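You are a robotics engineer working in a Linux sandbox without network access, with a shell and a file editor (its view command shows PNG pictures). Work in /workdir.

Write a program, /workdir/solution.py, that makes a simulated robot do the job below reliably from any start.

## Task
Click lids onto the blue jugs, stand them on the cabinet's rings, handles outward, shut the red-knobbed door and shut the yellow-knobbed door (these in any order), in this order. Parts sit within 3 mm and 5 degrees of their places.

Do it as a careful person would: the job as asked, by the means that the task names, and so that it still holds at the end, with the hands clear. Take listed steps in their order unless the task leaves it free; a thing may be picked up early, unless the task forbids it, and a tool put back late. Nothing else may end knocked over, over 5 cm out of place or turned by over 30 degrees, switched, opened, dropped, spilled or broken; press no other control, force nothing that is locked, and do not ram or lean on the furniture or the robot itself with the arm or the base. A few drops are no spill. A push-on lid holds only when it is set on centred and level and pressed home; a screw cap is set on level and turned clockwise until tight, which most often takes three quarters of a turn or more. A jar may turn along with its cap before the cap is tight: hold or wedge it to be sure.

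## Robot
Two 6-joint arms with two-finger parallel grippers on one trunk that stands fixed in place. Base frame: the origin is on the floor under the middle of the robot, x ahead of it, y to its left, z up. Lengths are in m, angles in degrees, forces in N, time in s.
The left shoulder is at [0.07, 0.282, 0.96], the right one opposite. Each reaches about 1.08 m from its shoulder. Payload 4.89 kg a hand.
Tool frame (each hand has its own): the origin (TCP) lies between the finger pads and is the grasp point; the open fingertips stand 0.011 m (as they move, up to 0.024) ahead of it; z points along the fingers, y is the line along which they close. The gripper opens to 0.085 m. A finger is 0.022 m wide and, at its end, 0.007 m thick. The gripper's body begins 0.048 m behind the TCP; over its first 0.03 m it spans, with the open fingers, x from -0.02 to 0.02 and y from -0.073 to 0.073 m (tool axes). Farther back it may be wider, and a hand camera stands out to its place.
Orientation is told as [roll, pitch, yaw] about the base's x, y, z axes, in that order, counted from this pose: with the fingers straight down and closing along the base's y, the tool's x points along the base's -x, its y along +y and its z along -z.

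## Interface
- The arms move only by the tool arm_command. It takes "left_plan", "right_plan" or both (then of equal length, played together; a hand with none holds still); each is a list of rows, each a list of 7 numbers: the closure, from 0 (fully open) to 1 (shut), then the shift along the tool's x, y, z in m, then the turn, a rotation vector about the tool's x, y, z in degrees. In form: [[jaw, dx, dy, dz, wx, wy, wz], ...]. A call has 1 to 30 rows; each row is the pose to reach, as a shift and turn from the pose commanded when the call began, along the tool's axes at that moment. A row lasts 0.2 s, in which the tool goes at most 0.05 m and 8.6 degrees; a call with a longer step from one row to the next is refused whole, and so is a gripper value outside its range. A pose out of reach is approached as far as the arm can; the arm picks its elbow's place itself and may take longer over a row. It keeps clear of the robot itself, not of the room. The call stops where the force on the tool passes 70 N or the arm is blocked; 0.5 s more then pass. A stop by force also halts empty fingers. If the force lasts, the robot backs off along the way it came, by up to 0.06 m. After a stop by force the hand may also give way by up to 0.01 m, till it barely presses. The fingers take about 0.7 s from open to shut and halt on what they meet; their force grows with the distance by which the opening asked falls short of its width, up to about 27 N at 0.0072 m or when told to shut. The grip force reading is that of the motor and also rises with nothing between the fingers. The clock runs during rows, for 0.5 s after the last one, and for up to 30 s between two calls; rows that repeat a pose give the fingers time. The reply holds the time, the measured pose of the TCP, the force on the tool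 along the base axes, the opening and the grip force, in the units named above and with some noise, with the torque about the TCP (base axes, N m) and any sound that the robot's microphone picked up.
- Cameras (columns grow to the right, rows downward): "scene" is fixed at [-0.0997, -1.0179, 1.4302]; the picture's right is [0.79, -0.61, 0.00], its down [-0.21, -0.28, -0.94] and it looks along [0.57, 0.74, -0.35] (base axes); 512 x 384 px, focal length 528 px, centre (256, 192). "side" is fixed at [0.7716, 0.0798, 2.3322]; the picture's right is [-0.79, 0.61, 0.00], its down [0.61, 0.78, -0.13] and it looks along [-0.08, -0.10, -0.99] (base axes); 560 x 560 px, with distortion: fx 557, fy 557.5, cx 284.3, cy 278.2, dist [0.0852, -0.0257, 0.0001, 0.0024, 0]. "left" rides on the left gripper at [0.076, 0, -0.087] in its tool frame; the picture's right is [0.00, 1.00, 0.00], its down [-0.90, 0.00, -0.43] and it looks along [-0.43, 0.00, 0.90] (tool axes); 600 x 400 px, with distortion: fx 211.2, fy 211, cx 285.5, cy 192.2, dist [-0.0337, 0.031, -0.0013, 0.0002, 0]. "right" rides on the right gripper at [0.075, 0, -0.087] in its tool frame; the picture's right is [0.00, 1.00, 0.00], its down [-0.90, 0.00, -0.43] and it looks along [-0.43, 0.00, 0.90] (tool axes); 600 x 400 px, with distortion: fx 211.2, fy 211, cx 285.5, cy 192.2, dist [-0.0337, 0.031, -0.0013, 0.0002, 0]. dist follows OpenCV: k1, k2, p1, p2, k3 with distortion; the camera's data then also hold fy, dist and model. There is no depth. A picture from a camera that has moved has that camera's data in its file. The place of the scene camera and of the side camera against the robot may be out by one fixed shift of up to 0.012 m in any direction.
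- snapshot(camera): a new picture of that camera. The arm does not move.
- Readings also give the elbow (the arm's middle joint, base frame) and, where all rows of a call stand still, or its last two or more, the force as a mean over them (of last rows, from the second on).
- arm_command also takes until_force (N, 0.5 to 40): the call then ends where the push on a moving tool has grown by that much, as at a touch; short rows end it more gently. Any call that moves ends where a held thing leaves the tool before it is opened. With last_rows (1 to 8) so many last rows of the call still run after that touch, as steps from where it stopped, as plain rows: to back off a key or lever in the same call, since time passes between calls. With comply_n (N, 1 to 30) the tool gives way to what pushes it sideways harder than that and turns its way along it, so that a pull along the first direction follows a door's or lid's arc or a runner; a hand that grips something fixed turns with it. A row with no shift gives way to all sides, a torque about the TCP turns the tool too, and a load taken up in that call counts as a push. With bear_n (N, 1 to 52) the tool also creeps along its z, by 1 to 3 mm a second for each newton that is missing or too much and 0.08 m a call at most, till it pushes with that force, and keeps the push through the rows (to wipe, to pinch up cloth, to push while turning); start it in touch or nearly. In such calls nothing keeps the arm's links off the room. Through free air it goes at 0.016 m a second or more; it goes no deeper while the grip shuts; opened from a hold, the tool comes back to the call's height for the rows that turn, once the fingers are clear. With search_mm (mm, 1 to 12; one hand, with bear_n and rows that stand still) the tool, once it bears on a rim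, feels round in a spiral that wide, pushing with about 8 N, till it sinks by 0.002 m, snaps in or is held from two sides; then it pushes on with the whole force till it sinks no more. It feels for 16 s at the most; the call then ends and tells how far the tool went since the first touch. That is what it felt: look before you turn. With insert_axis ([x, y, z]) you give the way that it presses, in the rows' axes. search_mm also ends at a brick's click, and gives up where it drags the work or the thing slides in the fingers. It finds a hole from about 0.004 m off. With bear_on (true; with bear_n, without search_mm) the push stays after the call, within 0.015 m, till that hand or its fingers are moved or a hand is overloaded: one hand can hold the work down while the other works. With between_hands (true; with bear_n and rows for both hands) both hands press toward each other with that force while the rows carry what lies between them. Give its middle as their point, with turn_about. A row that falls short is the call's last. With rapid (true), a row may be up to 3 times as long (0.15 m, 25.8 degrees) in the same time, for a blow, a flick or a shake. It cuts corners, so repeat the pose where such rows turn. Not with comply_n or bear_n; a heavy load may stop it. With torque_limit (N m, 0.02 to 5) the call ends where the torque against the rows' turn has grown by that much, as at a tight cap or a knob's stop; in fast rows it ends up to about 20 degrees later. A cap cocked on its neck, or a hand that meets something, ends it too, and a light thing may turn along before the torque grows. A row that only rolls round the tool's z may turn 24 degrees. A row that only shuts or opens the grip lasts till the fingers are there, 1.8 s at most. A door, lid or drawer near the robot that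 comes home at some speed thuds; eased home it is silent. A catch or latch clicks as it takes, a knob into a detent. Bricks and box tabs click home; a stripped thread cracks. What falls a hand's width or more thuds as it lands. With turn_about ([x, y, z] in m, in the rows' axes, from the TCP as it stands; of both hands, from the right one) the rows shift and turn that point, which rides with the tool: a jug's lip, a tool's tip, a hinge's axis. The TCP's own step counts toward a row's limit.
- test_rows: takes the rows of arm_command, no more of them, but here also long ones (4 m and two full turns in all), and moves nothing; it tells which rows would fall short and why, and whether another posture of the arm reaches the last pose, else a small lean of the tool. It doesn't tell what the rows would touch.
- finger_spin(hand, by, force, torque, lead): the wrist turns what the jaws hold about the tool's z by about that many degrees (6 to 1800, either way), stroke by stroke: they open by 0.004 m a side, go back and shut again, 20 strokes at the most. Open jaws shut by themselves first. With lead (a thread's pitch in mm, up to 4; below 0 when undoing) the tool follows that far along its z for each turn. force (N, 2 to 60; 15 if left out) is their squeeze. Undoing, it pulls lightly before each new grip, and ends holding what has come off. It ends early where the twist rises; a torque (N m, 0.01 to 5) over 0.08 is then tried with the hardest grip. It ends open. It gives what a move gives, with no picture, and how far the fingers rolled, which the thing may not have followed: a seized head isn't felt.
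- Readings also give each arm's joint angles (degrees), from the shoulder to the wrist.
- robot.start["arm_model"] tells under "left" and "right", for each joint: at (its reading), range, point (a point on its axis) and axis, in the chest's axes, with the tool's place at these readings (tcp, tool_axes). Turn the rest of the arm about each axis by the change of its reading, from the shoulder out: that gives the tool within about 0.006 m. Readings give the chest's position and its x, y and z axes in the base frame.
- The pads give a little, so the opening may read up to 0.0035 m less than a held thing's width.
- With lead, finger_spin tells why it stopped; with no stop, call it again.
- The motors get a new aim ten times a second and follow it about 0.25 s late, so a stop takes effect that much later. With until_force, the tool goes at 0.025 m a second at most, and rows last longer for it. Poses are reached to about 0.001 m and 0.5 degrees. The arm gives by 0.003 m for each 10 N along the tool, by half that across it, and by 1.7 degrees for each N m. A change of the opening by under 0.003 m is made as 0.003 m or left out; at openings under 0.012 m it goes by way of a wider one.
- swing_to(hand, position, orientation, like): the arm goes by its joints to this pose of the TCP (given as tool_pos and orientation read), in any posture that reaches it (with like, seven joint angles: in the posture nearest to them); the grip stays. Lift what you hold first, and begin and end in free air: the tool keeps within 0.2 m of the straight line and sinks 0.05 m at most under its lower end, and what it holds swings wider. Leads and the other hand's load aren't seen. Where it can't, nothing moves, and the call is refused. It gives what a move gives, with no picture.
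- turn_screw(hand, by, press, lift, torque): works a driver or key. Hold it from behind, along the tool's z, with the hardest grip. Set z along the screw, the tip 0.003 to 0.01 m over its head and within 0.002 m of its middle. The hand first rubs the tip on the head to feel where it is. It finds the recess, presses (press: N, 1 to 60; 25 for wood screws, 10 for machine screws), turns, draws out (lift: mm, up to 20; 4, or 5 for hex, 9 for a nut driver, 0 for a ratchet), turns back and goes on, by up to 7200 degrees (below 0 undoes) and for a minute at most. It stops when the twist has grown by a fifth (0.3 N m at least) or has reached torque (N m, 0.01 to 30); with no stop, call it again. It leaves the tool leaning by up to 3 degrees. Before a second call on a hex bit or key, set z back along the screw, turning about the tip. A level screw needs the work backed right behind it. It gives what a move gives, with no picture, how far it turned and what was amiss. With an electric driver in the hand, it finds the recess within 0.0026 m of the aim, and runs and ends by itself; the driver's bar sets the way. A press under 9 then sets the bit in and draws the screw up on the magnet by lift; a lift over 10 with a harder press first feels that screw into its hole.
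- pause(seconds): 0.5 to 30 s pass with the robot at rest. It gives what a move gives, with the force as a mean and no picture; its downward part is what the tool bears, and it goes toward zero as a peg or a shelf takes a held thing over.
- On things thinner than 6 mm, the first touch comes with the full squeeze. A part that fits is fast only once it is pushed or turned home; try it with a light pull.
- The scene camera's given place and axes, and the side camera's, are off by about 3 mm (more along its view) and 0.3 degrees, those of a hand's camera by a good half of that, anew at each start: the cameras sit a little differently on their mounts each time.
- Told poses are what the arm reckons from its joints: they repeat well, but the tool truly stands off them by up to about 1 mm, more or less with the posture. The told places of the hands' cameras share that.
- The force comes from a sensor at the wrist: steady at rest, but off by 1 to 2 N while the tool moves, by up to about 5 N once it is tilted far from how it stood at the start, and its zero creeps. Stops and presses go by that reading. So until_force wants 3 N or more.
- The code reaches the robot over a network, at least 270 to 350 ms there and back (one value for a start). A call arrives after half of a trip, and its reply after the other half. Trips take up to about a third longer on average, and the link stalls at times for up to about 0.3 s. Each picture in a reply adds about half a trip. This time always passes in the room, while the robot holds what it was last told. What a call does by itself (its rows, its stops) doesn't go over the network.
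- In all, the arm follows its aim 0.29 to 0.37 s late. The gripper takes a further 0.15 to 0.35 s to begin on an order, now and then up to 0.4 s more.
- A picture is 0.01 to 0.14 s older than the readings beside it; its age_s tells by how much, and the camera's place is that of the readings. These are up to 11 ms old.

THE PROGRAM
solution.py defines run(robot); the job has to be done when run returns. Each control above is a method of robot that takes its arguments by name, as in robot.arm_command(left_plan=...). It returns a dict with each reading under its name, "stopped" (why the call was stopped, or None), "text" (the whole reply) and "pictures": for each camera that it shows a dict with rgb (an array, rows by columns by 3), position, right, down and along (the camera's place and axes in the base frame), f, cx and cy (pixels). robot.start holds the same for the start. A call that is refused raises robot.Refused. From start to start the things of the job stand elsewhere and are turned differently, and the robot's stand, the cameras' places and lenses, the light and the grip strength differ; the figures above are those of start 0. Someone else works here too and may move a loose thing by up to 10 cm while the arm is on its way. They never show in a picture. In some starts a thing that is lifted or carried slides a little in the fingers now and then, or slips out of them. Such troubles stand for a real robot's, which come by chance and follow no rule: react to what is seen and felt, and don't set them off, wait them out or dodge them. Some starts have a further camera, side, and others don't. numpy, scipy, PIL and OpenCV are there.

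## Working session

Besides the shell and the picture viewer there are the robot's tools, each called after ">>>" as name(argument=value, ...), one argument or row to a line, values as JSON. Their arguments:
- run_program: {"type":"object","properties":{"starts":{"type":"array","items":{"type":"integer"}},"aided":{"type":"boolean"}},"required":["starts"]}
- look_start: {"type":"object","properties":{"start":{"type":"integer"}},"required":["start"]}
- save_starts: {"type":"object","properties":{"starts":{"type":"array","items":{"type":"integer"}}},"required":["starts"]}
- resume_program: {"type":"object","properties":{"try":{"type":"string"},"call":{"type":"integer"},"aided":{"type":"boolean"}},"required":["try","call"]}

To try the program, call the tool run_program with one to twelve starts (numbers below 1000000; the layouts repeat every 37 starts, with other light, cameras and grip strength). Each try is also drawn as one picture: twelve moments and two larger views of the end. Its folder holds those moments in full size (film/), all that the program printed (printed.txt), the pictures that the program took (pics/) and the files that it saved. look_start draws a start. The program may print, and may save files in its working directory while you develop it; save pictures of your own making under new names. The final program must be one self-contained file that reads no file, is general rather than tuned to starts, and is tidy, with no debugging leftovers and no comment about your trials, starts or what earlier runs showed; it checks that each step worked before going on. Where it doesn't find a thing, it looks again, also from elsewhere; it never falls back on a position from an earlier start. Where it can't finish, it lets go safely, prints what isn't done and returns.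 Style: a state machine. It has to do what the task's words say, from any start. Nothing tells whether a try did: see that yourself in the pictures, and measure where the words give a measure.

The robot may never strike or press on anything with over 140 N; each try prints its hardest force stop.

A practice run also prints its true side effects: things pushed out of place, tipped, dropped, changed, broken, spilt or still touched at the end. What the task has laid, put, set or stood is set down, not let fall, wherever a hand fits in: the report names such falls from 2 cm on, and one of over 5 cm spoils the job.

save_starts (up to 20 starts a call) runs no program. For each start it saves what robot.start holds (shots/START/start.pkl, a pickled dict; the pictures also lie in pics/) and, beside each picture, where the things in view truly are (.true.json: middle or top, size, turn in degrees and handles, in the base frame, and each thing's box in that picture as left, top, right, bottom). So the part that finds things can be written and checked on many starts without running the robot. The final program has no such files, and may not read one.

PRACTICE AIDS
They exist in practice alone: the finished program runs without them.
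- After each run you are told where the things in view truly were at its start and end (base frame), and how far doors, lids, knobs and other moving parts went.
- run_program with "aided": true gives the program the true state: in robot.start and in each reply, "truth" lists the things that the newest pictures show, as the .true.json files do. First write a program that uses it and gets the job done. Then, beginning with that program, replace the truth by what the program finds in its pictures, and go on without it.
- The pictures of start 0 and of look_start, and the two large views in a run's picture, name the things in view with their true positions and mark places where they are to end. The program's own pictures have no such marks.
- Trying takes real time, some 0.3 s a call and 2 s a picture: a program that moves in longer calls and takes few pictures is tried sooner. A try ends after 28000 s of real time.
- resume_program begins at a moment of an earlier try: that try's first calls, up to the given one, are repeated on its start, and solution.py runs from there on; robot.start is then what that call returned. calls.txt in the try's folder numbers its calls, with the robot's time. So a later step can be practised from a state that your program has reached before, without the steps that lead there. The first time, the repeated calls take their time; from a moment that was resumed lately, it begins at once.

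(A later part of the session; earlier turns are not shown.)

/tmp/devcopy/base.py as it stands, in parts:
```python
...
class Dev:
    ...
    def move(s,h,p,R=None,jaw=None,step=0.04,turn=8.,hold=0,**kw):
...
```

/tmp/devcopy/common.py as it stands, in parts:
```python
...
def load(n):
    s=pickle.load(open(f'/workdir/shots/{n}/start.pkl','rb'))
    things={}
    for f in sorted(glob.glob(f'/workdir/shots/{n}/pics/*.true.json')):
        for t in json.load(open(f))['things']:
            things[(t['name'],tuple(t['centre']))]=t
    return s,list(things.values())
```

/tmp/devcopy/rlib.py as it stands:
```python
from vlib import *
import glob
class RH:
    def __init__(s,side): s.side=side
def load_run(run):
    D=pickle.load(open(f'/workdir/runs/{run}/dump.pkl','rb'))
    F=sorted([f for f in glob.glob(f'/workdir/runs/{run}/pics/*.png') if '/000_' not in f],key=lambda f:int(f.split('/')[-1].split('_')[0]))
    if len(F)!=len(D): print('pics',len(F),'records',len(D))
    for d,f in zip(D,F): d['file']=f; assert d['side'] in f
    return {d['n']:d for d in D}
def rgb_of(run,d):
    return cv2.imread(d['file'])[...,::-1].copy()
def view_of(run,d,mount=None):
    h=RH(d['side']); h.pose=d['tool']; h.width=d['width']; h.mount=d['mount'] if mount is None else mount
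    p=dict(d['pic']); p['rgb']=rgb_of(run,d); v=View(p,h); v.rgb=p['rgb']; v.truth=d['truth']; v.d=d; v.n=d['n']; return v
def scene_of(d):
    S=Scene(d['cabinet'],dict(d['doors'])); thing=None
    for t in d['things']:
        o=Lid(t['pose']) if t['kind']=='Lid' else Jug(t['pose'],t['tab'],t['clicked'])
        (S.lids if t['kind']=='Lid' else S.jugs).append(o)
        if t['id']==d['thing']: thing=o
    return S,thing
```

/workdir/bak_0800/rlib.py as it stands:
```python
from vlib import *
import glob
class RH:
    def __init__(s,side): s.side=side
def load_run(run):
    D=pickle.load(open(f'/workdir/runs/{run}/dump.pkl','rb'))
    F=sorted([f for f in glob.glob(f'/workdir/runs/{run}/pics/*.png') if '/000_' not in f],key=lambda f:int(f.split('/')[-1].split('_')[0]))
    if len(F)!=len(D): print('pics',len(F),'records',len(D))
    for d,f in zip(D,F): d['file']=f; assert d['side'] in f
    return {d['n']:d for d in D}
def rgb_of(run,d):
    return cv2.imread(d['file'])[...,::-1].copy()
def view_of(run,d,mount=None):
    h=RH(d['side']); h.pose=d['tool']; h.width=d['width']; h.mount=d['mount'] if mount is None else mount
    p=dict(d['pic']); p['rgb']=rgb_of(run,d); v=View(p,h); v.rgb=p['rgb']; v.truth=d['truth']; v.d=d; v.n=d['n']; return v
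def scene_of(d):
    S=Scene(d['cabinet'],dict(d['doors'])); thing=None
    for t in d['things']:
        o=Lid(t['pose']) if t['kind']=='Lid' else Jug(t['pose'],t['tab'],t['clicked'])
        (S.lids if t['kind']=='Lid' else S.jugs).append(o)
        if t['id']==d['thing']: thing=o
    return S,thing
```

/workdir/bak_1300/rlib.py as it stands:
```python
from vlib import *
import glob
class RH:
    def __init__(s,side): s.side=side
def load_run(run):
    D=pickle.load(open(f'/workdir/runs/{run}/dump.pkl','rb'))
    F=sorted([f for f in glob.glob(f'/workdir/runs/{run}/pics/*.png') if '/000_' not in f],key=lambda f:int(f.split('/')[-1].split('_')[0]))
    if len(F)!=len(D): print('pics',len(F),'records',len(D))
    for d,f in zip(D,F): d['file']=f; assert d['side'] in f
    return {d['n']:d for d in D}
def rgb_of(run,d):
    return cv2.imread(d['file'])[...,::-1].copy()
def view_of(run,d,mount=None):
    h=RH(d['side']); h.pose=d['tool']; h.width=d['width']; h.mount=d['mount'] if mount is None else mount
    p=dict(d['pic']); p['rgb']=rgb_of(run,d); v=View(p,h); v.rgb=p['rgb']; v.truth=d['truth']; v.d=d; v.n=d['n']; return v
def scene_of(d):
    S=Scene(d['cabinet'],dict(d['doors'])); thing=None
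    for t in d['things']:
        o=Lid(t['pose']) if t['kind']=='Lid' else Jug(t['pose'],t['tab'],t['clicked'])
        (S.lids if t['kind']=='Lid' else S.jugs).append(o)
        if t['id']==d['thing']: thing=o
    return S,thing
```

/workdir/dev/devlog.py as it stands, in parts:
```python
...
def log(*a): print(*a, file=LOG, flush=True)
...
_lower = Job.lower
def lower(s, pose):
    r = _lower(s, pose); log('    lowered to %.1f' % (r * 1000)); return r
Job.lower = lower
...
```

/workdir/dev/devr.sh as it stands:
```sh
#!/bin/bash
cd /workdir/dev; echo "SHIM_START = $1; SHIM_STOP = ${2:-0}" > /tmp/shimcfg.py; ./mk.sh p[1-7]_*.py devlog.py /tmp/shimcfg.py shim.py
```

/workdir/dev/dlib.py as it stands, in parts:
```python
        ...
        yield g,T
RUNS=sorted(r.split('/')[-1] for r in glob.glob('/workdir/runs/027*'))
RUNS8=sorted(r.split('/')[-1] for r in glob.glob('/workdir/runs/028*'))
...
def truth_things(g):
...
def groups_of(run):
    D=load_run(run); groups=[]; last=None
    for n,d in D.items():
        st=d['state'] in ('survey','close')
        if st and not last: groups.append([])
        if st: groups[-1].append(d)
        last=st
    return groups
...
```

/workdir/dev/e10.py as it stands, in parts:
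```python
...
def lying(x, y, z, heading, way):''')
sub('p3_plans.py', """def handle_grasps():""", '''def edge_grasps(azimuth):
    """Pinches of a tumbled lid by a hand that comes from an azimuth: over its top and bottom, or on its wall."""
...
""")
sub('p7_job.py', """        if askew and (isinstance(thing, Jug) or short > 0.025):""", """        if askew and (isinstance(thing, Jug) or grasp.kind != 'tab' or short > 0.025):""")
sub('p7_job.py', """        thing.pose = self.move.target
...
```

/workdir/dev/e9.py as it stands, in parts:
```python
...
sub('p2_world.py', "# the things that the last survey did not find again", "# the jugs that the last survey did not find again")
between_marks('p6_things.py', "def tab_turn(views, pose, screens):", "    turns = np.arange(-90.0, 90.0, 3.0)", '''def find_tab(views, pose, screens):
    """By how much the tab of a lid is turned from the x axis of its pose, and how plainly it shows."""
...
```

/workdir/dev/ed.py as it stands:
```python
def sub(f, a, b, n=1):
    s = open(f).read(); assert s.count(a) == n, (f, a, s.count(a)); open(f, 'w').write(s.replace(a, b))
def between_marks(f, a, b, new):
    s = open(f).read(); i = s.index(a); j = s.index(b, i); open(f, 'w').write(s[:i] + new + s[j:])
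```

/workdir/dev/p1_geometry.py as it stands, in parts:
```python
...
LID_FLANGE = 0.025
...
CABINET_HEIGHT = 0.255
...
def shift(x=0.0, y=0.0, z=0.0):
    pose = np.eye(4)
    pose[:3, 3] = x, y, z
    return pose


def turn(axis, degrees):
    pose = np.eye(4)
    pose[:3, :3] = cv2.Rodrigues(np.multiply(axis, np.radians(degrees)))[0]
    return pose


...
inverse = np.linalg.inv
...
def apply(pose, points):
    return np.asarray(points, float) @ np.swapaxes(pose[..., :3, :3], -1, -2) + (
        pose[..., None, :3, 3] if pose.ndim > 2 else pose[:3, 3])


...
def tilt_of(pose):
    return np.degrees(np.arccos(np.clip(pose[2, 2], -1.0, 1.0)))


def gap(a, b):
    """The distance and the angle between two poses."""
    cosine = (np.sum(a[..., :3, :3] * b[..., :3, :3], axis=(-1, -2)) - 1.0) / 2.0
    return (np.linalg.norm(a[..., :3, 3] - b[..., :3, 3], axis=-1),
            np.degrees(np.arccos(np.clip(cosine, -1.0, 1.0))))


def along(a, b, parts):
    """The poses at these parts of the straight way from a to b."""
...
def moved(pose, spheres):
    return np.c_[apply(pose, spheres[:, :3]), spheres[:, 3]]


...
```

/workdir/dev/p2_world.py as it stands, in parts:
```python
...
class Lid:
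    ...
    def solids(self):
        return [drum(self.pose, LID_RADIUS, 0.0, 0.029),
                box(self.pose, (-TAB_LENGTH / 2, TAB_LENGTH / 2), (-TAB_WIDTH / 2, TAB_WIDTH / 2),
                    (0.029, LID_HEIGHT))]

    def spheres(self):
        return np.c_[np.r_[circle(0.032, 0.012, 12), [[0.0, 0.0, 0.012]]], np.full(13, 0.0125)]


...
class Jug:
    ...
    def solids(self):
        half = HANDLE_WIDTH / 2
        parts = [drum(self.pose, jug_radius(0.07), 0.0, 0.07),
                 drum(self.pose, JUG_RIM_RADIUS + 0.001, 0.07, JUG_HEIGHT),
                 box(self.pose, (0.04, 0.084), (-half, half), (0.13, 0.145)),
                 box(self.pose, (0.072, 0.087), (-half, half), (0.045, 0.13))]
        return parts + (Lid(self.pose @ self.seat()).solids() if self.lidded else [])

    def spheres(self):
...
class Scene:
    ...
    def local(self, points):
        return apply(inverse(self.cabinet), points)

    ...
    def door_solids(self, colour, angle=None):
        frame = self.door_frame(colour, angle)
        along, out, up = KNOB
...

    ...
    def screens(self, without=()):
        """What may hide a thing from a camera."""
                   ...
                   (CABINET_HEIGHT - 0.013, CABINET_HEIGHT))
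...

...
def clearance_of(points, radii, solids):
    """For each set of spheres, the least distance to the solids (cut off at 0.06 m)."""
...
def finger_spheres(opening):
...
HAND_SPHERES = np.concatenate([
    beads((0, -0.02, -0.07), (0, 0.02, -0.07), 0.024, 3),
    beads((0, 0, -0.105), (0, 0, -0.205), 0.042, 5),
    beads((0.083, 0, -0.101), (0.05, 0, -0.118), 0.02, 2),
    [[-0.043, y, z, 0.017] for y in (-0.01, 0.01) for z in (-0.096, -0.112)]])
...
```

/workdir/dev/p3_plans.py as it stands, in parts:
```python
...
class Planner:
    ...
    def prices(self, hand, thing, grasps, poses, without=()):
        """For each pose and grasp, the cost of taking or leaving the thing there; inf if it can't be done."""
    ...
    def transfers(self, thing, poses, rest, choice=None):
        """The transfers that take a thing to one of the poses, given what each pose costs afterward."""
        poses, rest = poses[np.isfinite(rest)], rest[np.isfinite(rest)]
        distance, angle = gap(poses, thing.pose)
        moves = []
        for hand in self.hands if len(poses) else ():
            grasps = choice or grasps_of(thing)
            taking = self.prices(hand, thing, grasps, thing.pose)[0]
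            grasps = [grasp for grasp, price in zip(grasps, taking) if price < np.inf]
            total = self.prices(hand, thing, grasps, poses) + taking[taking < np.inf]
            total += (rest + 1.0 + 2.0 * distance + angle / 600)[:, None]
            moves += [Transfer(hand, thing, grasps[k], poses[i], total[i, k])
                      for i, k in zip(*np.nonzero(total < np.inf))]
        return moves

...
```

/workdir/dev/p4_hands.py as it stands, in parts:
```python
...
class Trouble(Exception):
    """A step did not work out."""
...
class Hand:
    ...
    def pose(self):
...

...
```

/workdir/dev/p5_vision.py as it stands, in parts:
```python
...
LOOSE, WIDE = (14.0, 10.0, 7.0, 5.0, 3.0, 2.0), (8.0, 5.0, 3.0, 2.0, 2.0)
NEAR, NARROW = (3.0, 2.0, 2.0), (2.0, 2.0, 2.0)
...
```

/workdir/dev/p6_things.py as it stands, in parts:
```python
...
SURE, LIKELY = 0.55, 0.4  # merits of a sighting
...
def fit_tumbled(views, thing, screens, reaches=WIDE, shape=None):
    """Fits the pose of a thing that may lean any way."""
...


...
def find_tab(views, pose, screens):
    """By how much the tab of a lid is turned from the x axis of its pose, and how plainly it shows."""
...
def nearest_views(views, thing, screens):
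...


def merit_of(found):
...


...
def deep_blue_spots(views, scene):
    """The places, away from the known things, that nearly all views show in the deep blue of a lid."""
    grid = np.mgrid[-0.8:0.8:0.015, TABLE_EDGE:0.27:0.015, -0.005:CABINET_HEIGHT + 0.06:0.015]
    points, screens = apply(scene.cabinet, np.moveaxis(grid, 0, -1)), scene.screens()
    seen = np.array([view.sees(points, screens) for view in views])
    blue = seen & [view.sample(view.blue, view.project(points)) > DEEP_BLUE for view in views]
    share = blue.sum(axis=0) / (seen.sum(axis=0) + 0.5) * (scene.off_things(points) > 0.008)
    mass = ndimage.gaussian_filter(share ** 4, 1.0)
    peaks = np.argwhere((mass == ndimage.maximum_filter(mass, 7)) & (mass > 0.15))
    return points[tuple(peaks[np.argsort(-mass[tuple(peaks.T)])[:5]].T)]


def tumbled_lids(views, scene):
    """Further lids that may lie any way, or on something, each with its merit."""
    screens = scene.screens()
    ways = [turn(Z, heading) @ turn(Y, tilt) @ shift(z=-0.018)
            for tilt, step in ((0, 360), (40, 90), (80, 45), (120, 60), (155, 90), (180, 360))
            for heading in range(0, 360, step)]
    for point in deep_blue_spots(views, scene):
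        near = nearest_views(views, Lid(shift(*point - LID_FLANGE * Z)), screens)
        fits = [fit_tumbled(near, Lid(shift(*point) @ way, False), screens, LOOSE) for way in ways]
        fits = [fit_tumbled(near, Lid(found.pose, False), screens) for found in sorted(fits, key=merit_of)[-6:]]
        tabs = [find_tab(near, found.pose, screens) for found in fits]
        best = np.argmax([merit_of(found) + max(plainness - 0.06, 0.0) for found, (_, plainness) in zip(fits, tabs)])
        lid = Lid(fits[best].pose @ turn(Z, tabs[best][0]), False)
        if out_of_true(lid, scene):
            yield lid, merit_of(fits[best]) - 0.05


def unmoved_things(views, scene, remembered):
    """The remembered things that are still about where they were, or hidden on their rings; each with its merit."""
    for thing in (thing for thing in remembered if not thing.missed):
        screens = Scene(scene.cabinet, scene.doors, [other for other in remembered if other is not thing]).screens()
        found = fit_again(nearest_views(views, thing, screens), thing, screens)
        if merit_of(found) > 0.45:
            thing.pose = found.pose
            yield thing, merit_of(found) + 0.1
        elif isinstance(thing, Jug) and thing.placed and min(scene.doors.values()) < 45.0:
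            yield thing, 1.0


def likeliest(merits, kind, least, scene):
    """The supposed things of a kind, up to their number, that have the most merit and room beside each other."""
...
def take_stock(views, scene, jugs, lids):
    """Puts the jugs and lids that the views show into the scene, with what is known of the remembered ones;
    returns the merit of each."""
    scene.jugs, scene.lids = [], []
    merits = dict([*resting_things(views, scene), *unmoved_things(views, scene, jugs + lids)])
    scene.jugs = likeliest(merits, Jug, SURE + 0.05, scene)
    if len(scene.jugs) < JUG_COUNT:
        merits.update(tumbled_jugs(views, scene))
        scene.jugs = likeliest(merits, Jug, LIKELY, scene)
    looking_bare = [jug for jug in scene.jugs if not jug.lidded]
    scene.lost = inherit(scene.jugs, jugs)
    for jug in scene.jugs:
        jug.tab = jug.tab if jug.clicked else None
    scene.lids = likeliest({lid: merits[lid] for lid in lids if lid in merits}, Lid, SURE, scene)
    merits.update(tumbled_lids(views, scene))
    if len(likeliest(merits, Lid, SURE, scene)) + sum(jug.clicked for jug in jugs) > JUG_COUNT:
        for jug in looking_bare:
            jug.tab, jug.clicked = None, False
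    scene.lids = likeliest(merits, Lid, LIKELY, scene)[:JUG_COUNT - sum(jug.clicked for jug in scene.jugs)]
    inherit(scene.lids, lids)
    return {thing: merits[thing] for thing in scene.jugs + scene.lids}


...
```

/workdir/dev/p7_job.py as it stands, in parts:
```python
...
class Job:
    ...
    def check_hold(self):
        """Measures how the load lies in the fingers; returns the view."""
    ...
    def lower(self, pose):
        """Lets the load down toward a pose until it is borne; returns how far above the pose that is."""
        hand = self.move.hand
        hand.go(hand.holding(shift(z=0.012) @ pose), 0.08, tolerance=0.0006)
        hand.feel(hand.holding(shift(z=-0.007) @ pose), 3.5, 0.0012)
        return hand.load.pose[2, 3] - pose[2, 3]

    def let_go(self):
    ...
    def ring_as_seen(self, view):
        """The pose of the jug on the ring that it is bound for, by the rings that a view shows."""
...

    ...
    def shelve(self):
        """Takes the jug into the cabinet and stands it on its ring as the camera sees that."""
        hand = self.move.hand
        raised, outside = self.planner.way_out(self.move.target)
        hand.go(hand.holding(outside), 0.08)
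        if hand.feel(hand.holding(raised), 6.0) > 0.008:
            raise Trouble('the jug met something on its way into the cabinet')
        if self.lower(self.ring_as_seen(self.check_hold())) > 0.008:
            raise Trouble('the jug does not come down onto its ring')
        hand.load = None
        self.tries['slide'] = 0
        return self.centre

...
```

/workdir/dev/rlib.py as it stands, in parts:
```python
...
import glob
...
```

```bash
cd /workdir/dev; cat pics.py; cat p5_vision.py | sed -n 1,175p
```

```text
from rlib import *
run=sys.argv[1]; D=load_run(run); ims=[]
for n in map(int,sys.argv[2].split(',')):
    d=D[n]; im=bright(rgb_of(run,d)).copy(); cv2.putText(im,f"{n} {d['state']}",(5,18),0,0.6,(255,255,0),1)
    if len(sys.argv)>3:
        v=view_of(run,d); S,th=scene_of(d)
        for t in S.jugs+S.lids:
            if (inverse(v.camera)@t.pose)[2,3]>0.03:
                p,_,_=shape_of(t).outline(v,t.pose); w=apply(t.pose,p); dots(im,v.project(w)[v.sees(w,S.screens((t,)))][::2])
    ims.append(im)
montage(ims,3 if len(ims)>4 else 2)


# ------------------------------------------------------------------------------------------ seeing


class View:
    """A picture of a hand camera, with the hand's state when it was taken."""

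    def __init__(self, picture, hand):
        self.hand, self.tool = hand, hand.pose
        self.told = camera_pose(picture)
        self.focal = np.array([picture['f'], picture.get('fy', picture['f'])])
        self.centre = np.array([picture['cx'], picture['cy']])
        self.distortion = picture.get('dist', np.zeros(5))
        self.free = self.past_gripper(picture['rgb'].shape[:2], hand.width)
        rgb = cv2.GaussianBlur(picture['rgb'].astype(np.float32), (0, 0), 0.7)
        red, green, blue = cv2.split(rgb / colour_cast(rgb[self.free > 0.0]))
        total = red + green + blue + 30.0
        self.blue = (green + blue - 2.0 * red) / total
        self.crisp = (green + blue - 2.0 * red) / cv2.GaussianBlur(total, (0, 0), 5.0)
        self.colours = {'red': (red - green) / total, 'yellow': (green - blue) / total}
        self.light = np.log(total)

    @property
    def camera(self):
        return self.told @ self.hand.mount

    def project(self, points):
        return self.pixels(apply(inverse(self.camera), points))

    def pixels(self, points):
        """Where points in the camera's frame lie in the picture."""
        x, y = (np.clip(points[..., k] / np.maximum(points[..., 2], 1e-3), -2.0, 2.0) for k in (0, 1))
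        k1, k2, p1, p2, k3 = self.distortion
        square = x * x + y * y
        radial = np.maximum(1.0 + square * (k1 + square * (k2 + square * k3)), 0.8) + 2.0 * (p1 * y + p2 * x)
        return self.centre + self.focal * np.stack([x * radial + p2 * square, y * radial + p1 * square], -1)

    def past_gripper(self, size, opening):
        """1 where the picture shows the room, 0 where the gripper is in the way."""
        free = np.zeros(size, np.float32)
        free[3:-3, 3:-3] = 1.0
        for part in gripper_parts(opening):
            corners = self.pixels(apply(inverse(self.camera) @ self.tool, part))
            cv2.fillConvexPoly(free, cv2.convexHull(corners.round().astype(np.int32)), 0.0)
        return cv2.erode(free, np.ones((9, 9), np.uint8))

    @staticmethod
    def sample(image, pixels):
        return ndimage.map_coordinates(image, [pixels[..., 1], pixels[..., 0]], order=1)

    def sees(self, points, screens=()):
        """Which of the points are in the picture and hidden by neither the gripper nor the screens."""
        return (self.sample(self.free, self.project(points)) > 0.99) & ~hidden(self.camera[:3, 3], points, screens)

    def edges(self, pixels, normals, lines, reach):
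        """How far along each normal, within reach pixels, the blue ends or (lines) peaks, and how sharply."""
        steps = np.arange(-reach - 3.0, reach + 3.1, 0.5)
        profile = self.sample(self.blue if reach > 2.0 else self.crisp,
                              pixels[:, None] + steps[:, None] * normals[:, None])
        fall = np.where(lines[:, None], profile[:, 5:-5] - (profile[:, :-10] + profile[:, 10:]) / 2,
                        profile[:, 3:-7] - profile[:, 7:-3])
        steps = steps[5:-5]
        peaks = (fall[:, 1:-1] >= fall[:, :-2]) & (fall[:, 1:-1] > fall[:, 2:])
        merit = peaks * np.sqrt(np.maximum(fall[:, 1:-1], 0.0)) * np.exp(-0.5 * (steps[1:-1] / reach) ** 2)
        rows, best = np.arange(len(pixels)), merit.argmax(axis=1) + 1
        before, peak, after = (fall[rows, best + k] for k in (-1, 0, 1))
        fine = np.clip((after - before) / np.maximum(4.0 * peak - 2.0 * (before + after), 1e-9), -0.5, 0.5)
        return steps[best] + 0.5 * fine, peak * (merit.max(axis=1) > 0.0)


def colour_cast(colours):
    """The tint of the nearly grey ones among the colours."""
    tints = colours / (colours.mean(axis=1, keepdims=True) + 1.0)
    return np.median(tints[np.ptp(tints, axis=1) <= max(0.25, np.ptp(tints, axis=1).min())], axis=0) + 1e-6


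def camera_pose(picture):
    pose = np.eye(4)
    pose[:3] = np.transpose([picture[key] for key in ('right', 'down', 'along', 'position')])
    return pose


def gripper_parts(opening):
    """Convex point sets that cover what a hand's camera sees of its gripper."""
    half, tip = opening / 2, tip_reach(opening)
    elbow = np.interp(opening, [0.0, 0.045, FULL_OPENING], [0.056, 0.061, 0.063])
    sections = [(0.010, half, half + 0.0075, tip), (0.009, half, half + 0.012, tip - 0.027),
                (0.009, half, half + 0.027, tip - 0.05), (0.011, 0.0, elbow + 0.008, tip - 0.096)]
    rings = [[(x, y, z) for x in (-wide, wide) for y in (inner, outer)] for wide, inner, outer, z in sections]
    fingers = [np.array(a + b) * [1, side, 1] for a, b in zip(rings, rings[1:]) for side in (1, -1)]
    return fingers + [np.array(list(itertools.product((-0.02, 0.03), (-0.04, 0.04), (-0.048, -0.09))))]


def hidden(eye, points, screens):
    """Which of the points have one of the solids between them and the eye."""
    blocked = np.zeros(np.shape(points)[:-1], bool)
    rays = np.reshape(points, (-1, 3)).T - eye[:, None]
    for solid in screens:
        half = np.add(solid.half, [0.9 * solid.radius, 0.9 * solid.radius, 0.0])
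        origin, ray = (eye - solid.pose[:3, 3]) @ solid.pose[:3, :3], solid.pose[:3, :3].T @ rays + 1e-12
        near, far = (-half - origin)[:, None] / ray, (half - origin)[:, None] / ray
        enters, leaves = np.minimum(near, far).max(axis=0), np.maximum(near, far).min(axis=0)
        blocked |= ((enters < leaves) & (leaves > 0.0) & (leaves < 1.0)).reshape(blocked.shape)
    return blocked


@dataclass
class Shape:
    """What a thing looks like: convex parts that give its silhouette, and closed thin lines."""
    parts: list
    lines: list = ()
    haze: float = 0.1  # by how many pixels the whole silhouette may look too wide or too narrow
    layered: bool = False  # whether a part shows its edge in front of the parts before it

    def outline(self, view, pose):
        """Points of the silhouette and the lines in the thing's frame, their outward normals in
        the picture, and which of them belong to lines."""
        seen = inverse(view.camera) @ pose
        hulls, pieces = [], [(np.zeros((0, 3)), np.zeros((0, 2)), np.zeros(0))]
        for k, part in enumerate(self.parts):
            pixels = view.pixels(apply(seen, part))
            order = cv2.convexHull(pixels.astype(np.float32), returnPoints=False)[:, 0]
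            sides = pixels[np.roll(order, -1)] - pixels[order]
            lengths, normals = np.hypot(*sides.T) + 1e-9, outward(pixels[order], sides)
            ends = np.cumsum(lengths)
            along = np.arange(1.0, ends[-1], max(2.5, ends[-1] / 150))
            side = np.searchsorted(ends, along)
            left = ((ends[side] - along) / lengths[side])[:, None]
            pieces.append((left * part[order[side]] + (1.0 - left) * part[order[(side + 1) % len(order)]],
                           normals[side], np.full(len(side), k)))
            hulls.append((normals, np.sum(pixels[order] * normals, axis=1)[:, None]))
        points, normals, owners = map(np.concatenate, zip(*pieces))
        probes, clear = view.pixels(apply(seen, points)), np.ones(len(points), bool)
        for (k, (sides, offsets)), ahead in itertools.product(enumerate(hulls), (0.5, 3.0)):
            beyond = (sides @ (probes + ahead * normals).T - offsets).max(axis=0) > 0.0
            clear &= beyond | (owners >= k if self.layered else owners == k)
        pieces = []
        for line in self.lines:
            pixels = view.pixels(apply(seen, line))
            clear &= cdist(probes, pixels).min(axis=1) > 3.0
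            pieces.append((line, outward(pixels, np.roll(pixels, -1, 0) - np.roll(pixels, 1, 0)),
                           np.ones(len(line), bool)))
        pieces.append((points[clear], normals[clear], np.zeros(clear.sum(), bool)))
        return [np.concatenate(piece) for piece in zip(*pieces)]


def outward(corners, tangents):
    """The outward normals of a convex polygon, from its tangents at the corners."""
    normals = unit(tangents[:, ::-1] * [1.0, -1.0])
    return normals * np.sign(np.sum(normals * (corners - corners.mean(axis=0))))


@dataclass
class Fit:
    pose: np.ndarray
    values: np.ndarray
    support: float  # the share of the outline in view that lies on an edge
    points: np.ndarray  # of the outline in view, in the thing's frame

    @property
    def count(self):
        return len(self.points)


# How many pixels from the outline the rounds of a fit look for edges.
LOOSE, WIDE = (14.0, 10.0, 7.0, 5.0, 3.0, 2.0), (8.0, 5.0, 3.0, 2.0, 2.0)
NEAR, NARROW = (3.0, 2.0, 2.0), (2.0, 2.0, 2.0)


def fit(views, shape, pose_of, spread, screens=(), reaches=WIDE):
    """Finds the values, expected to lie within their spread, for which the shape at
    pose_of(values, view) has its outline on the edges in the views."""
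    spread, values = np.array(spread), np.zeros(len(spread))
    for reach in reaches:
```

```bash
cd /workdir/dev; python pics.py 031_start39 97,100,103,105,199,238; sed -n 95,125p ../runs/031_start39/calls.txt | tr '\n' ';'
```

```text
pics 146 records 142
95 238.2 s arm_command;96 239.8 s arm_command;97 245.3 s arm_command;98 245.6 s snapshot;99 246.0 s snapshot;100 247.7 s arm_command;101 248.0 s snapshot;102 248.5 s snapshot;103 249.8 s arm_command;104 253.3 s arm_command;105 253.6 s snapshot;106 255.6 s arm_command;107 259.1 s arm_command;108 262.7 s arm_command;109 263.0 s snapshot;110 267.7 s arm_command;111 273.4 s arm_command;112 273.8 s snapshot;113 276.6 s arm_command;114 276.9 s snapshot;115 283.5 s arm_command;116 283.8 s snapshot;117 289.8 s arm_command;118 290.1 s snapshot;119 293.5 s arm_command;120 293.8 s snapshot;121 296.6 s arm_command;122 296.9 s snapshot;123 300.0 s arm_command;124 300.3 s snapshot;125 302.9 s arm_command;Traceback (most recent call last):
  File "/workdir/dev/pics.py", line 2, in <module>
    run=sys.argv[1]; D=load_run(run); ims=[]
                       ~~~~~~~~^^^^^
  File "/workdir/dev/rlib.py", line 9, in load_run
    for d,f in zip(D,F): d['file']=f; assert d['side'] in f
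                                             ^^^^^^^^^^^^^^
AssertionError
```

```bash
cd /workdir/dev; python - <<'EOF'
from ed import *
sub('rlib.py',"    if len(F)!=len(D): print('pics',len(F),'records',len(D))\n","    if len(F)==len(D)+4: F=F[4:]\n    if len(F)!=len(D): print('pics',len(F),'records',len(D))\n")
sub('rlib.py',"Lid(t['pose']) if","Lid(t['pose'],t.get('upright',True)) if")
EOF
sed -n 175,200p p5_vision.py; python pics.py 031_start39 97,100,103,105,199,238
```

```text
    for reach in reaches:
        rows = []
        for view in views:
            pose = pose_of(values, view)
            points, normals, lines = shape.outline(view, pose)
            seen = view.sees(apply(pose, points), screens)
            if seen.sum() >= 5:
                points, normals, lines = points[seen], normals[seen], lines[seen]
                varied = np.array([pose] + [pose_of(values + step, view) for step in np.diag(spread) / 100.0])
                pixels, *shifted = view.project(apply(varied, points))
                slopes = 100.0 * np.sum((shifted - pixels) * normals, axis=-1)
                rows.append((*view.edges(pixels, normals, lines, reach),
                             np.transpose([*slopes, shape.haze * ~lines]), points))
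        if not rows:
            return Fit(pose_of(values, None), values, 0.0, np.zeros((0, 3)))
        offsets, strengths, slopes, points = (np.concatenate(column) for column in zip(*rows))
        misses = offsets
        for scale in np.linspace(reach, reach / 3.0, 6):
            weights = np.clip(strengths / 0.06, 0.0, 1.0) ** 2 / (1.0 + (misses / scale) ** 2) ** 2 * 2.0 / reach
            step = np.linalg.solve((slopes.T * weights) @ slopes + np.eye(len(values) + 1),
                                   (slopes.T * weights) @ offsets - np.r_[values / spread, 0.0])
            misses = offsets - slopes @ step
        values = values + step[:-1] * spread
    on_edge = np.clip(strengths / 0.04, 0.0, 1.0) * np.exp(-0.5 * (misses / 0.9) ** 2)
    return Fit(pose_of(values, None), values, float(on_edge.mean()), points)
```

View /workdir/dev/t.png

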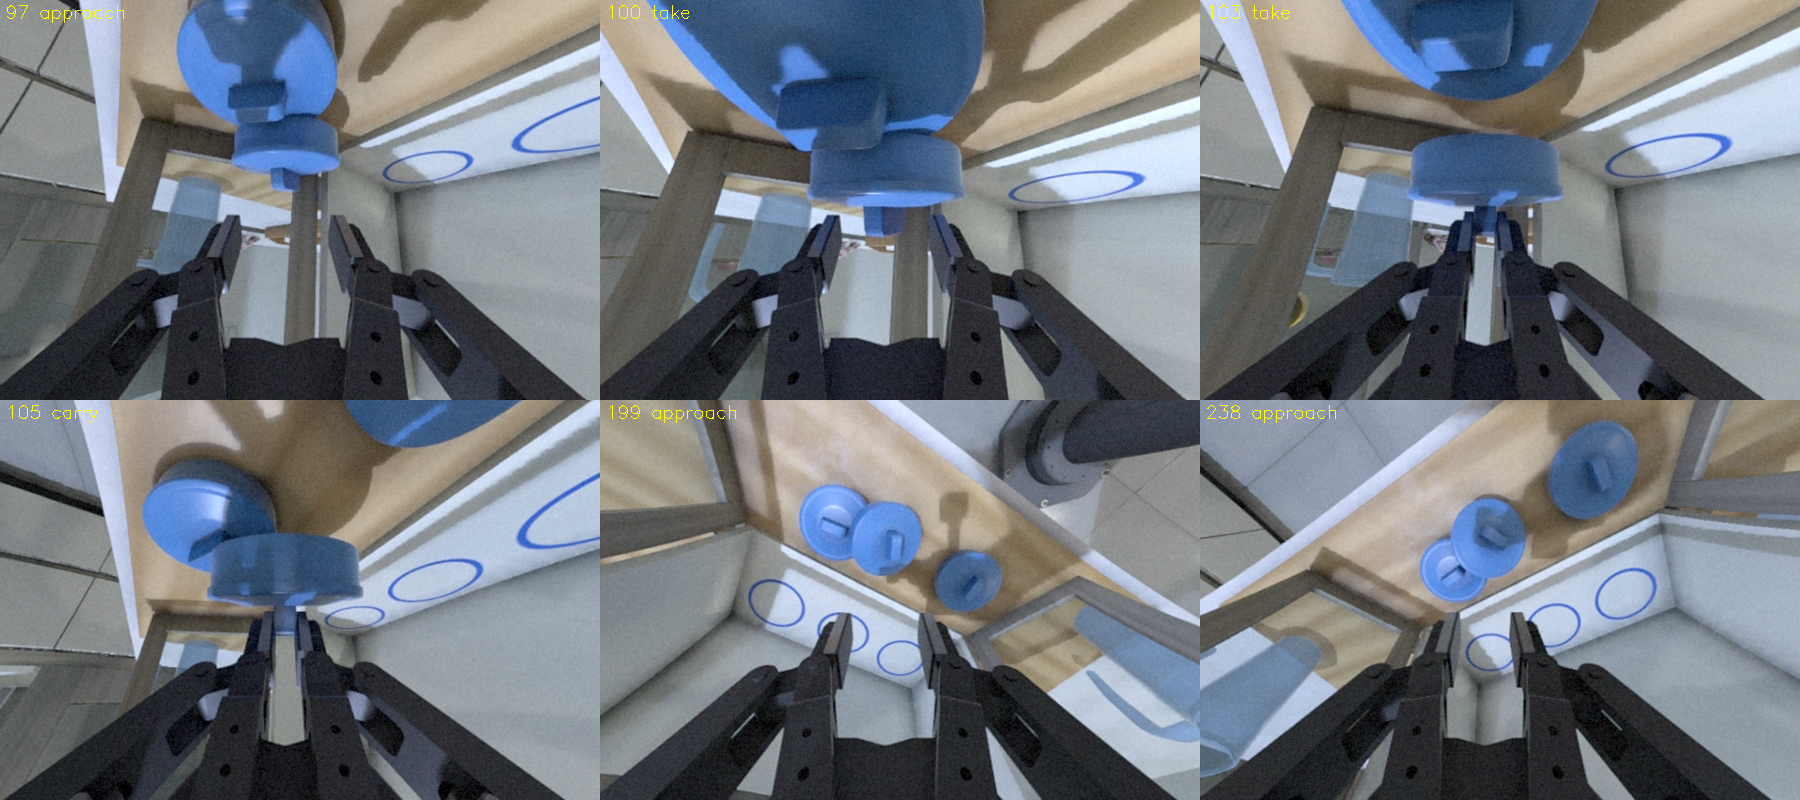

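```bash
cd /workdir/dev; cat > q46.py <<'EOF'
from rlib import *
from offplan import setup
np.set_printoptions(precision=1,suppress=True,linewidth=200)
D=load_run('031_start39'); S,th=scene_of(D[103]); a,b=D[103]['tool'],D[105]['tool']; print(gap(a,b))
low=min((l for l in S.lids if l is not th),key=lambda l:np.linalg.norm(l.middle-th.middle))
P=along(a,b,np.linspace(0,1,15)); held=inverse(a)@th.pose
for name,sp in (('hand',HAND_SPHERES),('fingers',finger_spheres(0.012)),('load',moved(held,th.spheres()))):
    print(name,'lid',1000*clearance_of(apply(P,sp[:,:3]),sp[:,3],low.solids()))
    print(name,'door',1000*clearance_of(apply(P,sp[:,:3]),sp[:,3],S.door_solids('yellow')))
for n in (97,100,103,105): print(n,[(np.round(S.local(t['centre'])*1000),t['yaw']) for t in D[n]['truth'] if t['name']=='blue lid'],[t['now'] for t in D[n]['truth'] if 'yellow' in t['name']])
for n in D:
    if 105<n<135: print(n,D[n]['state'],[t['now'] for t in D[n]['truth'] if 'yellow' in t['name']],S.local(D[n]['tool'][:3,3])*1000)
EOF
python q46.py; python - <<'EOF'
import json,glob
print(glob.glob('/workdir/runs/031_start39/*'))
EOF
```

```text
(np.float64(0.15144847308573303), np.float64(15.045617182156647))
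hand lid [60. 60. 60. 60. 60. 60. 60. 60. 60. 60. 60. 60. 60. 60. 60.]
hand door [60. 60. 60. 60. 60. 60. 60. 60. 60. 60. 60. 60. 60. 60. 60.]
fingers lid [55.5 52.8 51.3 47.1 42.6 40.3 40.8 43.8 48.6 52.  55.2 59.7 60.  60.  60. ]
fingers door [22.1 32.8 43.4 54.1 60.  60.  60.  60.  60.  60.  60.  60.  60.  60.  60. ]
load lid [22.4 16.9 12.6 10.5  7.7  4.7  3.5  4.5  9.6 10.4 13.4 18.6 25.8 34.3 43.6]
load door [-0.9 10.4 21.7 33.  44.3 55.6 60.  60.  60.  60.  60.  60.  60.  60.  60. ]
97 [(array([165., -62.,  41.]), 110.0), (array([-111.,  -82.,   22.]), -41.0), (array([ 125., -117.,   22.]), 4.0)] [112.0]
100 [(array([165., -62.,  41.]), 110.0), (array([-111.,  -82.,   22.]), -41.0), (array([ 125., -117.,   22.]), 4.0)] [112.0]
103 [(array([166., -62.,  70.]), 83.0), (array([-111.,  -82.,   22.]), -41.0), (array([ 117., -113.,   22.]), 0.0)] [115.8]
105 [(array([  9., -80.,  68.]), 75.0), (array([-111.,  -82.,   22.]), -41.0), (array([  34., -125.,   21.]), 16.0)] [115.8]
127 survey [115.8] [ -80.3 -215.3  376.3]
129 survey [115.8] [-300.6  -56.5  377. ]
131 survey [115.8] [-450.2 -156.4  376.9]
134 survey [115.8] [-599.8    4.2  393.2]
['/workdir/runs/031_start39/log.txt', '/workdir/runs/031_start39/film', '/workdir/runs/031_start39/calls.txt', '/workdir/runs/031_start39/solution.py', '/workdir/runs/031_start39/printed.txt', '/workdir/runs/031_start39/pics', '/workdir/runs/031_start39/dump.pkl', '/workdir/runs/031_start39/film.png']
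```

```bash
cd /workdir/dev; cat > q47.py <<'EOF'
from dlib import *
np.set_printoptions(precision=1,suppress=True,linewidth=200)
run='031_start39'; D=load_run(run); G=groups_of(run); print([(g[0]['n'],len(g)) for g in G])
for g in (G[2][:8],G[2][:12],G[3][:12]):
    V=[view_of(run,d) for d in g]; S,_=scene_of(g[-1]); jugs,lids=truth_things(g); S.jugs=jugs; S.lids=[]
    T=[l for l in lids if tilt_of(l.pose)>5][0]; T.upright=False; scr=S.screens()
    near=nearest_views(V,T,scr); print([v.n for v in near])
    for reaches in (NARROW,WIDE,LOOSE):
        f=fit_tumbled(near,T,scr,reaches); print(' from truth',f.support,f.count,tilt_of(f.pose),(Lid(f.pose).middle-T.middle)*1000,find_tab(near,f.pose,scr))
    for point in deep_blue_spots(V,S):
        print('spot',S.local(point)*1000)
        if np.linalg.norm(point-T.middle)>0.06: continue
        near = nearest_views(V, Lid(shift(*point - LID_FLANGE * Z)), scr)
        ways = [turn(Z, heading) @ turn(Y, tilt) @ shift(z=-0.018) for tilt, step in ((0, 360), (40, 90), (80, 45), (120, 60), (155, 90), (180, 360)) for heading in range(0, 360, step)]
        fits = [fit_tumbled(near, Lid(shift(*point) @ way, False), scr, LOOSE) for way in ways]
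        fits = [fit_tumbled(near, Lid(found.pose, False), scr) for found in sorted(fits, key=merit_of)[-10:]]
        for f in fits: print('   %.2f %d t%.0f'%(f.support,f.count,tilt_of(f.pose)),(Lid(f.pose).middle-T.middle)*1000,'%.0f %.2f'%find_tab(near,f.pose,scr))
EOF
python q47.py
```

```text
[(11, 18), (74, 8), (127, 28), (206, 12), (247, 8), (280, 8), (310, 8), (341, 8), (373, 8), (406, 8)]
[139, 127, 141, 129]
 from truth 0.7020614785084041 297 24.403812910017542 [-0.5 -0.1  1.8] (np.float64(-78.0), np.float64(0.16189514507079306))
 from truth 0.7005809103475218 301 24.358223394783522 [-0.5 -0.1  1.7] (np.float64(-81.0), np.float64(0.16143866823896186))
 from truth 0.7056931434071155 300 24.510529059526345 [-0.6 -0.1  1.8] (np.float64(-87.0), np.float64(0.162029434965356))
spot [ 40. -60.  -5.]
   0.41 262 t53 [  7.1  -5.8 -15.9] -45 0.02
   0.44 263 t130 [ 15.6   8.5 -31.2] -90 0.00
   0.43 264 t132 [ 15.2   8.2 -31.1] -90 0.00
   0.42 267 t133 [ 14.8   7.8 -31.1] -90 0.00
   0.45 277 t153 [ 10.9   7.6 -33.4] -90 0.00
   0.45 277 t153 [ 10.8   7.5 -33.2] -90 0.00
   0.45 275 t153 [ 10.7   7.3 -33. ] -90 0.00
   0.45 275 t154 [ 10.9   7.2 -32.8] -90 0.00
   0.45 276 t153 [ 11.2   7.5 -32.7] -90 0.00
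   0.58 293 t152 [  8.2  -6.1 -16.1] -90 0.00
spot [-125.  -60.   -5.]
spot [ -20. -180.  205.]
spot [  40. -150.  160.]
[150, 157, 155, 148]
 from truth 0.8076607789250604 386 22.257402171725225 [0.5 0.4 0.7] (np.float64(-78.0), np.float64(0.1701823553386121))
 from truth 0.8133485935141642 377 22.12654088401692 [0.5 0.4 0.6] (np.float64(-81.0), np.float64(0.16377534587826964))
 from truth 0.8180728528083018 374 22.918891905621905 [0.3 0.5 0.8] (np.float64(-81.0), np.float64(0.1921323995808273))
spot [ 40. -60.  -5.]
   0.26 293 t84 [ 16.7  -5.7 -36.1] 30 0.01
   0.29 326 t84 [ 21.6 -11.7  -1.8] -48 0.01
   0.30 309 t98 [27.1 -6.4 -9.8] -90 0.00
   0.29 316 t63 [ 28.2  -6.3 -13.9] -63 0.04
   0.28 301 t106 [ 20.2 -19.7 -27.3] -90 0.00
   0.31 320 t79 [  5.8  -1.1 -11.7] 33 0.04
   0.26 309 t100 [ 24.3 -11.6 -12.3] -90 0.00
   0.32 312 t68 [  5.7   0.6 -23.2] 24 0.03
   0.65 363 t147 [  7.7  -1.2 -14.6] -90 0.00
   0.67 359 t150 [  7.3  -3.8 -17.9] -90 0.00
spot [-110.  -60.   -5.]
[234, 228, 226, 232]
 from truth 0.8543682195895271 378 23.061891381622907 [0.  0.3 1. ] (np.float64(-78.0), np.float64(0.20479682107424152))
 from truth 0.8529925209782845 376 23.147718763231808 [-0.   0.3  1. ] (np.float64(-78.0), np.float64(0.20957780961336933))
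 from truth 0.854610010920863 376 23.284706071927808 [-0.   0.3  1. ] (np.float64(-78.0), np.float64(0.212526808650558))
spot [ 40. -60.  -5.]
   0.30 311 t98 [ 26.4  -5.9 -10. ] -90 0.00
   0.27 305 t107 [ 19.9 -19.1 -26. ] -90 0.00
   0.30 321 t84 [ 21.6 -12.3  -2. ] -51 0.01
   0.31 313 t62 [ 28.9  -7.2 -16.8] -66 0.03
   0.25 307 t106 [ 21.1 -18.7 -23.9] -90 0.00
   0.26 329 t62 [23.9 -6.6  0.2] 78 0.02
   0.31 311 t68 [  5.9   0.4 -23.2] -39 0.02
   0.31 313 t79 [  6.   -0.9 -14.3] 42 0.06
   0.66 363 t149 [  7.2  -0.6 -14.4] -90 0.00
   0.69 359 t149 [  7.4  -3.6 -17.3] -90 0.00
spot [-125.  -60.   -5.]
```

```bash
cd /workdir/dev; python - <<'EOF'
from ed import *
sub('p6_things.py','''        near = nearest_views(views, Lid(shift(*point - LID_FLANGE * Z)), screens)
        fits = [fit_tumbled(near, Lid(shift(*point) @ way, False), screens, LOOSE) for way in ways]
        fits = [fit_tumbled(near, Lid(found.pose, False), screens) for found in sorted(fits, key=merit_of)[-6:]]
        tabs''','''        near, fits = nearest_views(views, Lid(shift(*point - LID_FLANGE * Z)), screens), []
        for least in (0.25, np.inf):
            tries = [fit_tumbled(near, Lid(shift(*point) @ way, False), screens, LOOSE) for way in ways]
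            fits += [fit_tumbled(near, Lid(found.pose, False), screens) for found in sorted(tries, key=merit_of)[-4:]]
            point = apply(max(fits, key=merit_of).pose, 0.018 * Z)
            if max(map(merit_of, fits)) < least:
                break
        tabs''')
sub('p6_things.py',"TABLE_EDGE:0.27:0.015, -0.005:CABINET_HEIGHT + 0.06:0.015]","TABLE_EDGE:0.27:0.015, 0.01:CABINET_HEIGHT + 0.06:0.015]")
sub('p6_things.py',"yield thing, merit_of(found) + 0.1\n","yield thing, merit_of(found) + (0.1 if thing.upright or isinstance(thing, Jug) else 0.0)\n")
sub('p6_things.py',"    scene.lids = likeliest({lid: merits[lid] for lid in lids if lid in merits}, Lid, SURE, scene)\n","    scene.lids = [lid for lid in likeliest(merits, Lid, SURE + 0.15, scene) if lid.upright]\n")
sub('p7_job.py','''        """Lets the load down toward a pose until it is borne; returns how far above the pose that is."""''','''        """Lets the load down to a pose until it is borne."""''')
sub('p7_job.py','''        return hand.load.pose[2, 3] - pose[2, 3]
''','''        if hand.load.pose[2, 3] > pose[2, 3] + 0.008:
            raise Trouble(f'the {hand.load.name} does not come down to its place')
''')
sub('p7_job.py','''        if self.lower(self.ring_as_seen(self.check_hold())) > 0.008:
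            raise Trouble('the jug does not come down onto its ring')
''','''        self.lower(self.ring_as_seen(self.check_hold()))
''')
sub('p3_plans.py','''        distance, angle = gap(poses, thing.pose)
        costs = costs + self.prices(hand, thing, [grasp], poses)[:, 0] + 4.0 * distance + angle / 200
''','''        distance, angle = gap(poses, thing.pose)
        costs = costs + self.prices(hand, thing, [grasp], poses)[:, 0] + 4.0 * distance + angle / 200
        for strayed in (other for other in self.scene.jugs + self.scene.lids if other.missed and other is not thing):
            costs += 1.5 * (gap(poses, strayed.pose)[0] < 0.2)
''')
sub('devlog.py',"r = _lower(s, pose); log('    lowered to %.1f' % (r * 1000)); return r","_lower(s, pose); log('    lowered to %.1f' % ((s.move.hand.load.pose - pose)[2, 3] * 1000))")
EOF
cat tstock.py
```

```text
from dlib import *
def cases(runs):
    for run in runs:
        D=load_run(run); ns=list(D); seen=[]
        for k,g in enumerate(groups_of(run)):
            if not k: continue
            jugs,lids=truth_things(g); odd=[t for t in jugs+lids if tilt_of(t.pose)>2 or (0.74<t.pose[2,3]<0.8)]
            new=[t for t in odd if all(np.linalg.norm(t.middle-s)>0.005 for s in seen)]; seen+=[t.middle for t in odd]
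            if not new and len(jugs)==3 and len(lids)+sum(j.lidded for j in jugs)==3 and not ALL: continue
            before=D[ns[ns.index(g[0]['n'])-1]]; S,th=scene_of(before); S.doors=true_doors(g)
            if th is not None: th.missed=True
            yield run,k,g,S,jugs+lids,new
import os; ALL=os.environ.get('ALL')
def report(S,truth,merits):
    out=[]; used=set(); good=True
    for t in S.jugs+S.lids:
        c=[u for u in truth if type(u)==type(t)]
        m=min(c,key=lambda u:np.linalg.norm(u.middle-t.middle),default=None); d=np.linalg.norm(m.middle-t.middle)*1000 if m else 999
        if d>=30 or m in used: out.append('FALSE %s%s t%.0f m%.2f'%(t.name,S.local(t.middle).round(2),tilt_of(t.pose),merits[t])); good=False; continue
        used.add(m); a=np.degrees(np.arccos(min(1,m.pose[:3,2]@t.pose[:3,2]))) if isinstance(t,Lid) else gap(m.pose,t.pose)[1]
        bad=d>6 or a>8 or (isinstance(t,Jug) and t.lidded!=m.lidded); good&=not bad
        if bad or tilt_of(m.pose)>2 or 0.74<m.pose[2,3]<0.8 or merits[t]<0.6 or not t.upright: out.append('%s%s%s t%.0f d%.1f a%.0f m%.2f'%('BAD '*int(bad),t.name,'*'*(not t.upright),tilt_of(m.pose),d,a,merits[t]))
    miss=[m for m in truth if m not in used]
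    return good and not miss,' | '.join(out)+''.join(' MISSING %s%s t%.0f'%(m.name,S.local(m.middle).round(2),tilt_of(m.pose)) for m in miss)
if __name__=='__main__':
    runs=[r for r in RUNS+RUNS8 if len(sys.argv)<3 or r[-2:] in sys.argv[2:]]
    for run,k,g,S,truth,new in cases(runs[int(sys.argv[1])::2] if sys.argv[1]!='a' else runs):
        V=[view_of(run,d) for d in g]; t=time.time(); M=take_stock(V,S,S.jugs,S.lids); ok,txt=report(S,truth,M)
        print('ok ' if ok else 'BAD',run[-2:],k,len(V),'%.0fs'%(time.time()-t),txt,flush=True)
```

```bash
cd /workdir/dev; export OMP_NUM_THREADS=1; sed -i "s|^RUNS=sorted(r.split('/')\[-1\] for r in glob.glob('/workdir/runs/027\*'))|RUNS=['031_start39']+sorted(r.split('/')[-1] for r in glob.glob('/workdir/runs/027*'))|" dlib.py; (python tstock.py 0 > o1.txt 2>&1 &) ; timeout 570 python tstock.py 1 > o2.txt 2>&1; cat o1.txt o2.txt
```

```text
ok  39 1 8 20s lid* t14 d1.7 a2 m0.69
ok  39 2 28 25s lid* t24 d1.0 a2 m0.76
ok  39 5 8 20s lid* t24 d1.6 a2 m0.65
ok  39 1 10 20s lid* t77 d1.4 a1 m0.77
ok  39 2 12 17s lid* t77 d2.7 a2 m0.68 | lid* t14 d1.6 a2 m0.67
BAD 42 1 8 24s BAD lid* t0 d3.9 a149 m0.56 MISSING lid[-0.12 -0.08  0.05] t1
ok  44 1 10 24s lid* t180 d1.4 a3 m0.89
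ok  44 2 8 20s lid* t180 d1.5 a1 m0.90
ok  44 3 8 17s lid* t180 d2.4 a1 m0.89
ok  44 4 8 19s lid* t180 d2.2 a1 m0.92
ok  44 5 8 22s lid* t180 d2.1 a1 m0.91
ok  47 3 10 24s lid* t49 d1.6 a1 m0.78
ok  51 5 8 18s 
ok  55 1 10 29s jug* t93 d1.5 a1 m0.78
BAD 55 3 9 44s jug* t93 d1.5 a1 m0.92 | FALSE lid[-0.74 -0.15  0.28] t138 m0.48
ok  57 2 9 34s 
ok  59 1 24 35s jug t17 d1.8 a1 m0.69
ok  62 2 10 24s jug* t86 d1.6 a1 m0.78
BAD 64 1 12 25s jug* t86 d0.8 a1 m0.73 | BAD jug* t86 d12.4 a2 m0.69 MISSING jug[-0.27  0.13  0.03] t86
ok  38 4 8 18s lid* t1 d1.1 a1 m0.64 | lid t0 d1.2 a0 m0.59
ok  38 5 10 17s lid* t78 d0.8 a0 m0.65
ok  41 2 10 23s lid* t114 d1.4 a1 m0.70
ok  41 3 10 19s lid* t116 d1.3 a2 m0.71
ok  41 4 10 18s lid* t12 d2.0 a0 m0.74
ok  41 5 8 21s lid t12 d1.7 a2 m0.85
BAD 43 5 10 19s BAD lid* t0 d9.1 a172 m0.93 | lid* t153 d1.3 a3 m0.72
ok  46 3 10 16s lid* t20 d1.1 a2 m0.81
BAD 46 4 10 15s  MISSING lid[-0.09 -0.05  0.05] t5
ok  46 5 8 17s lid t5 d1.5 a2 m0.88
ok  49 4 10 26s lid* t79 d0.4 a2 m0.75
ok  49 5 10 20s lid* t38 d1.5 a2 m0.76 | lid t79 d1.1 a2 m0.73
ok  56 1 10 24s jug* t93 d2.2 a1 m0.78
ok  56 2 10 19s jug* t93 d1.6 a1 m0.98 | jug* t98 d2.4 a2 m0.80
ok  56 3 10 20s jug* t93 d1.5 a1 m0.96 | jug* t98 d1.4 a2 m0.93 | jug* t86 d2.3 a1 m0.77
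BAD 58 1 28 37s BAD jug* t81 d27.5 a61 m0.41
BAD 58 2 30 24s BAD jug* t94 d1.8 a2 m0.69
ok  61 1 10 20s jug* t92 d1.0 a1 m0.78
ok  61 3 12 21s jug* t86 d1.7 a1 m0.76 | jug* t86 d2.2 a1 m0.73
ok  63 1 18 24s jug* t97 d1.1 a1 m0.74
ok  63 2 10 20s jug* t98 d1.3 a1 m0.94 | jug* t94 d3.1 a0 m0.81
BAD 66 2 9 43s FALSE lid[-0.74 -0.15  0.28] t139 m0.48
```

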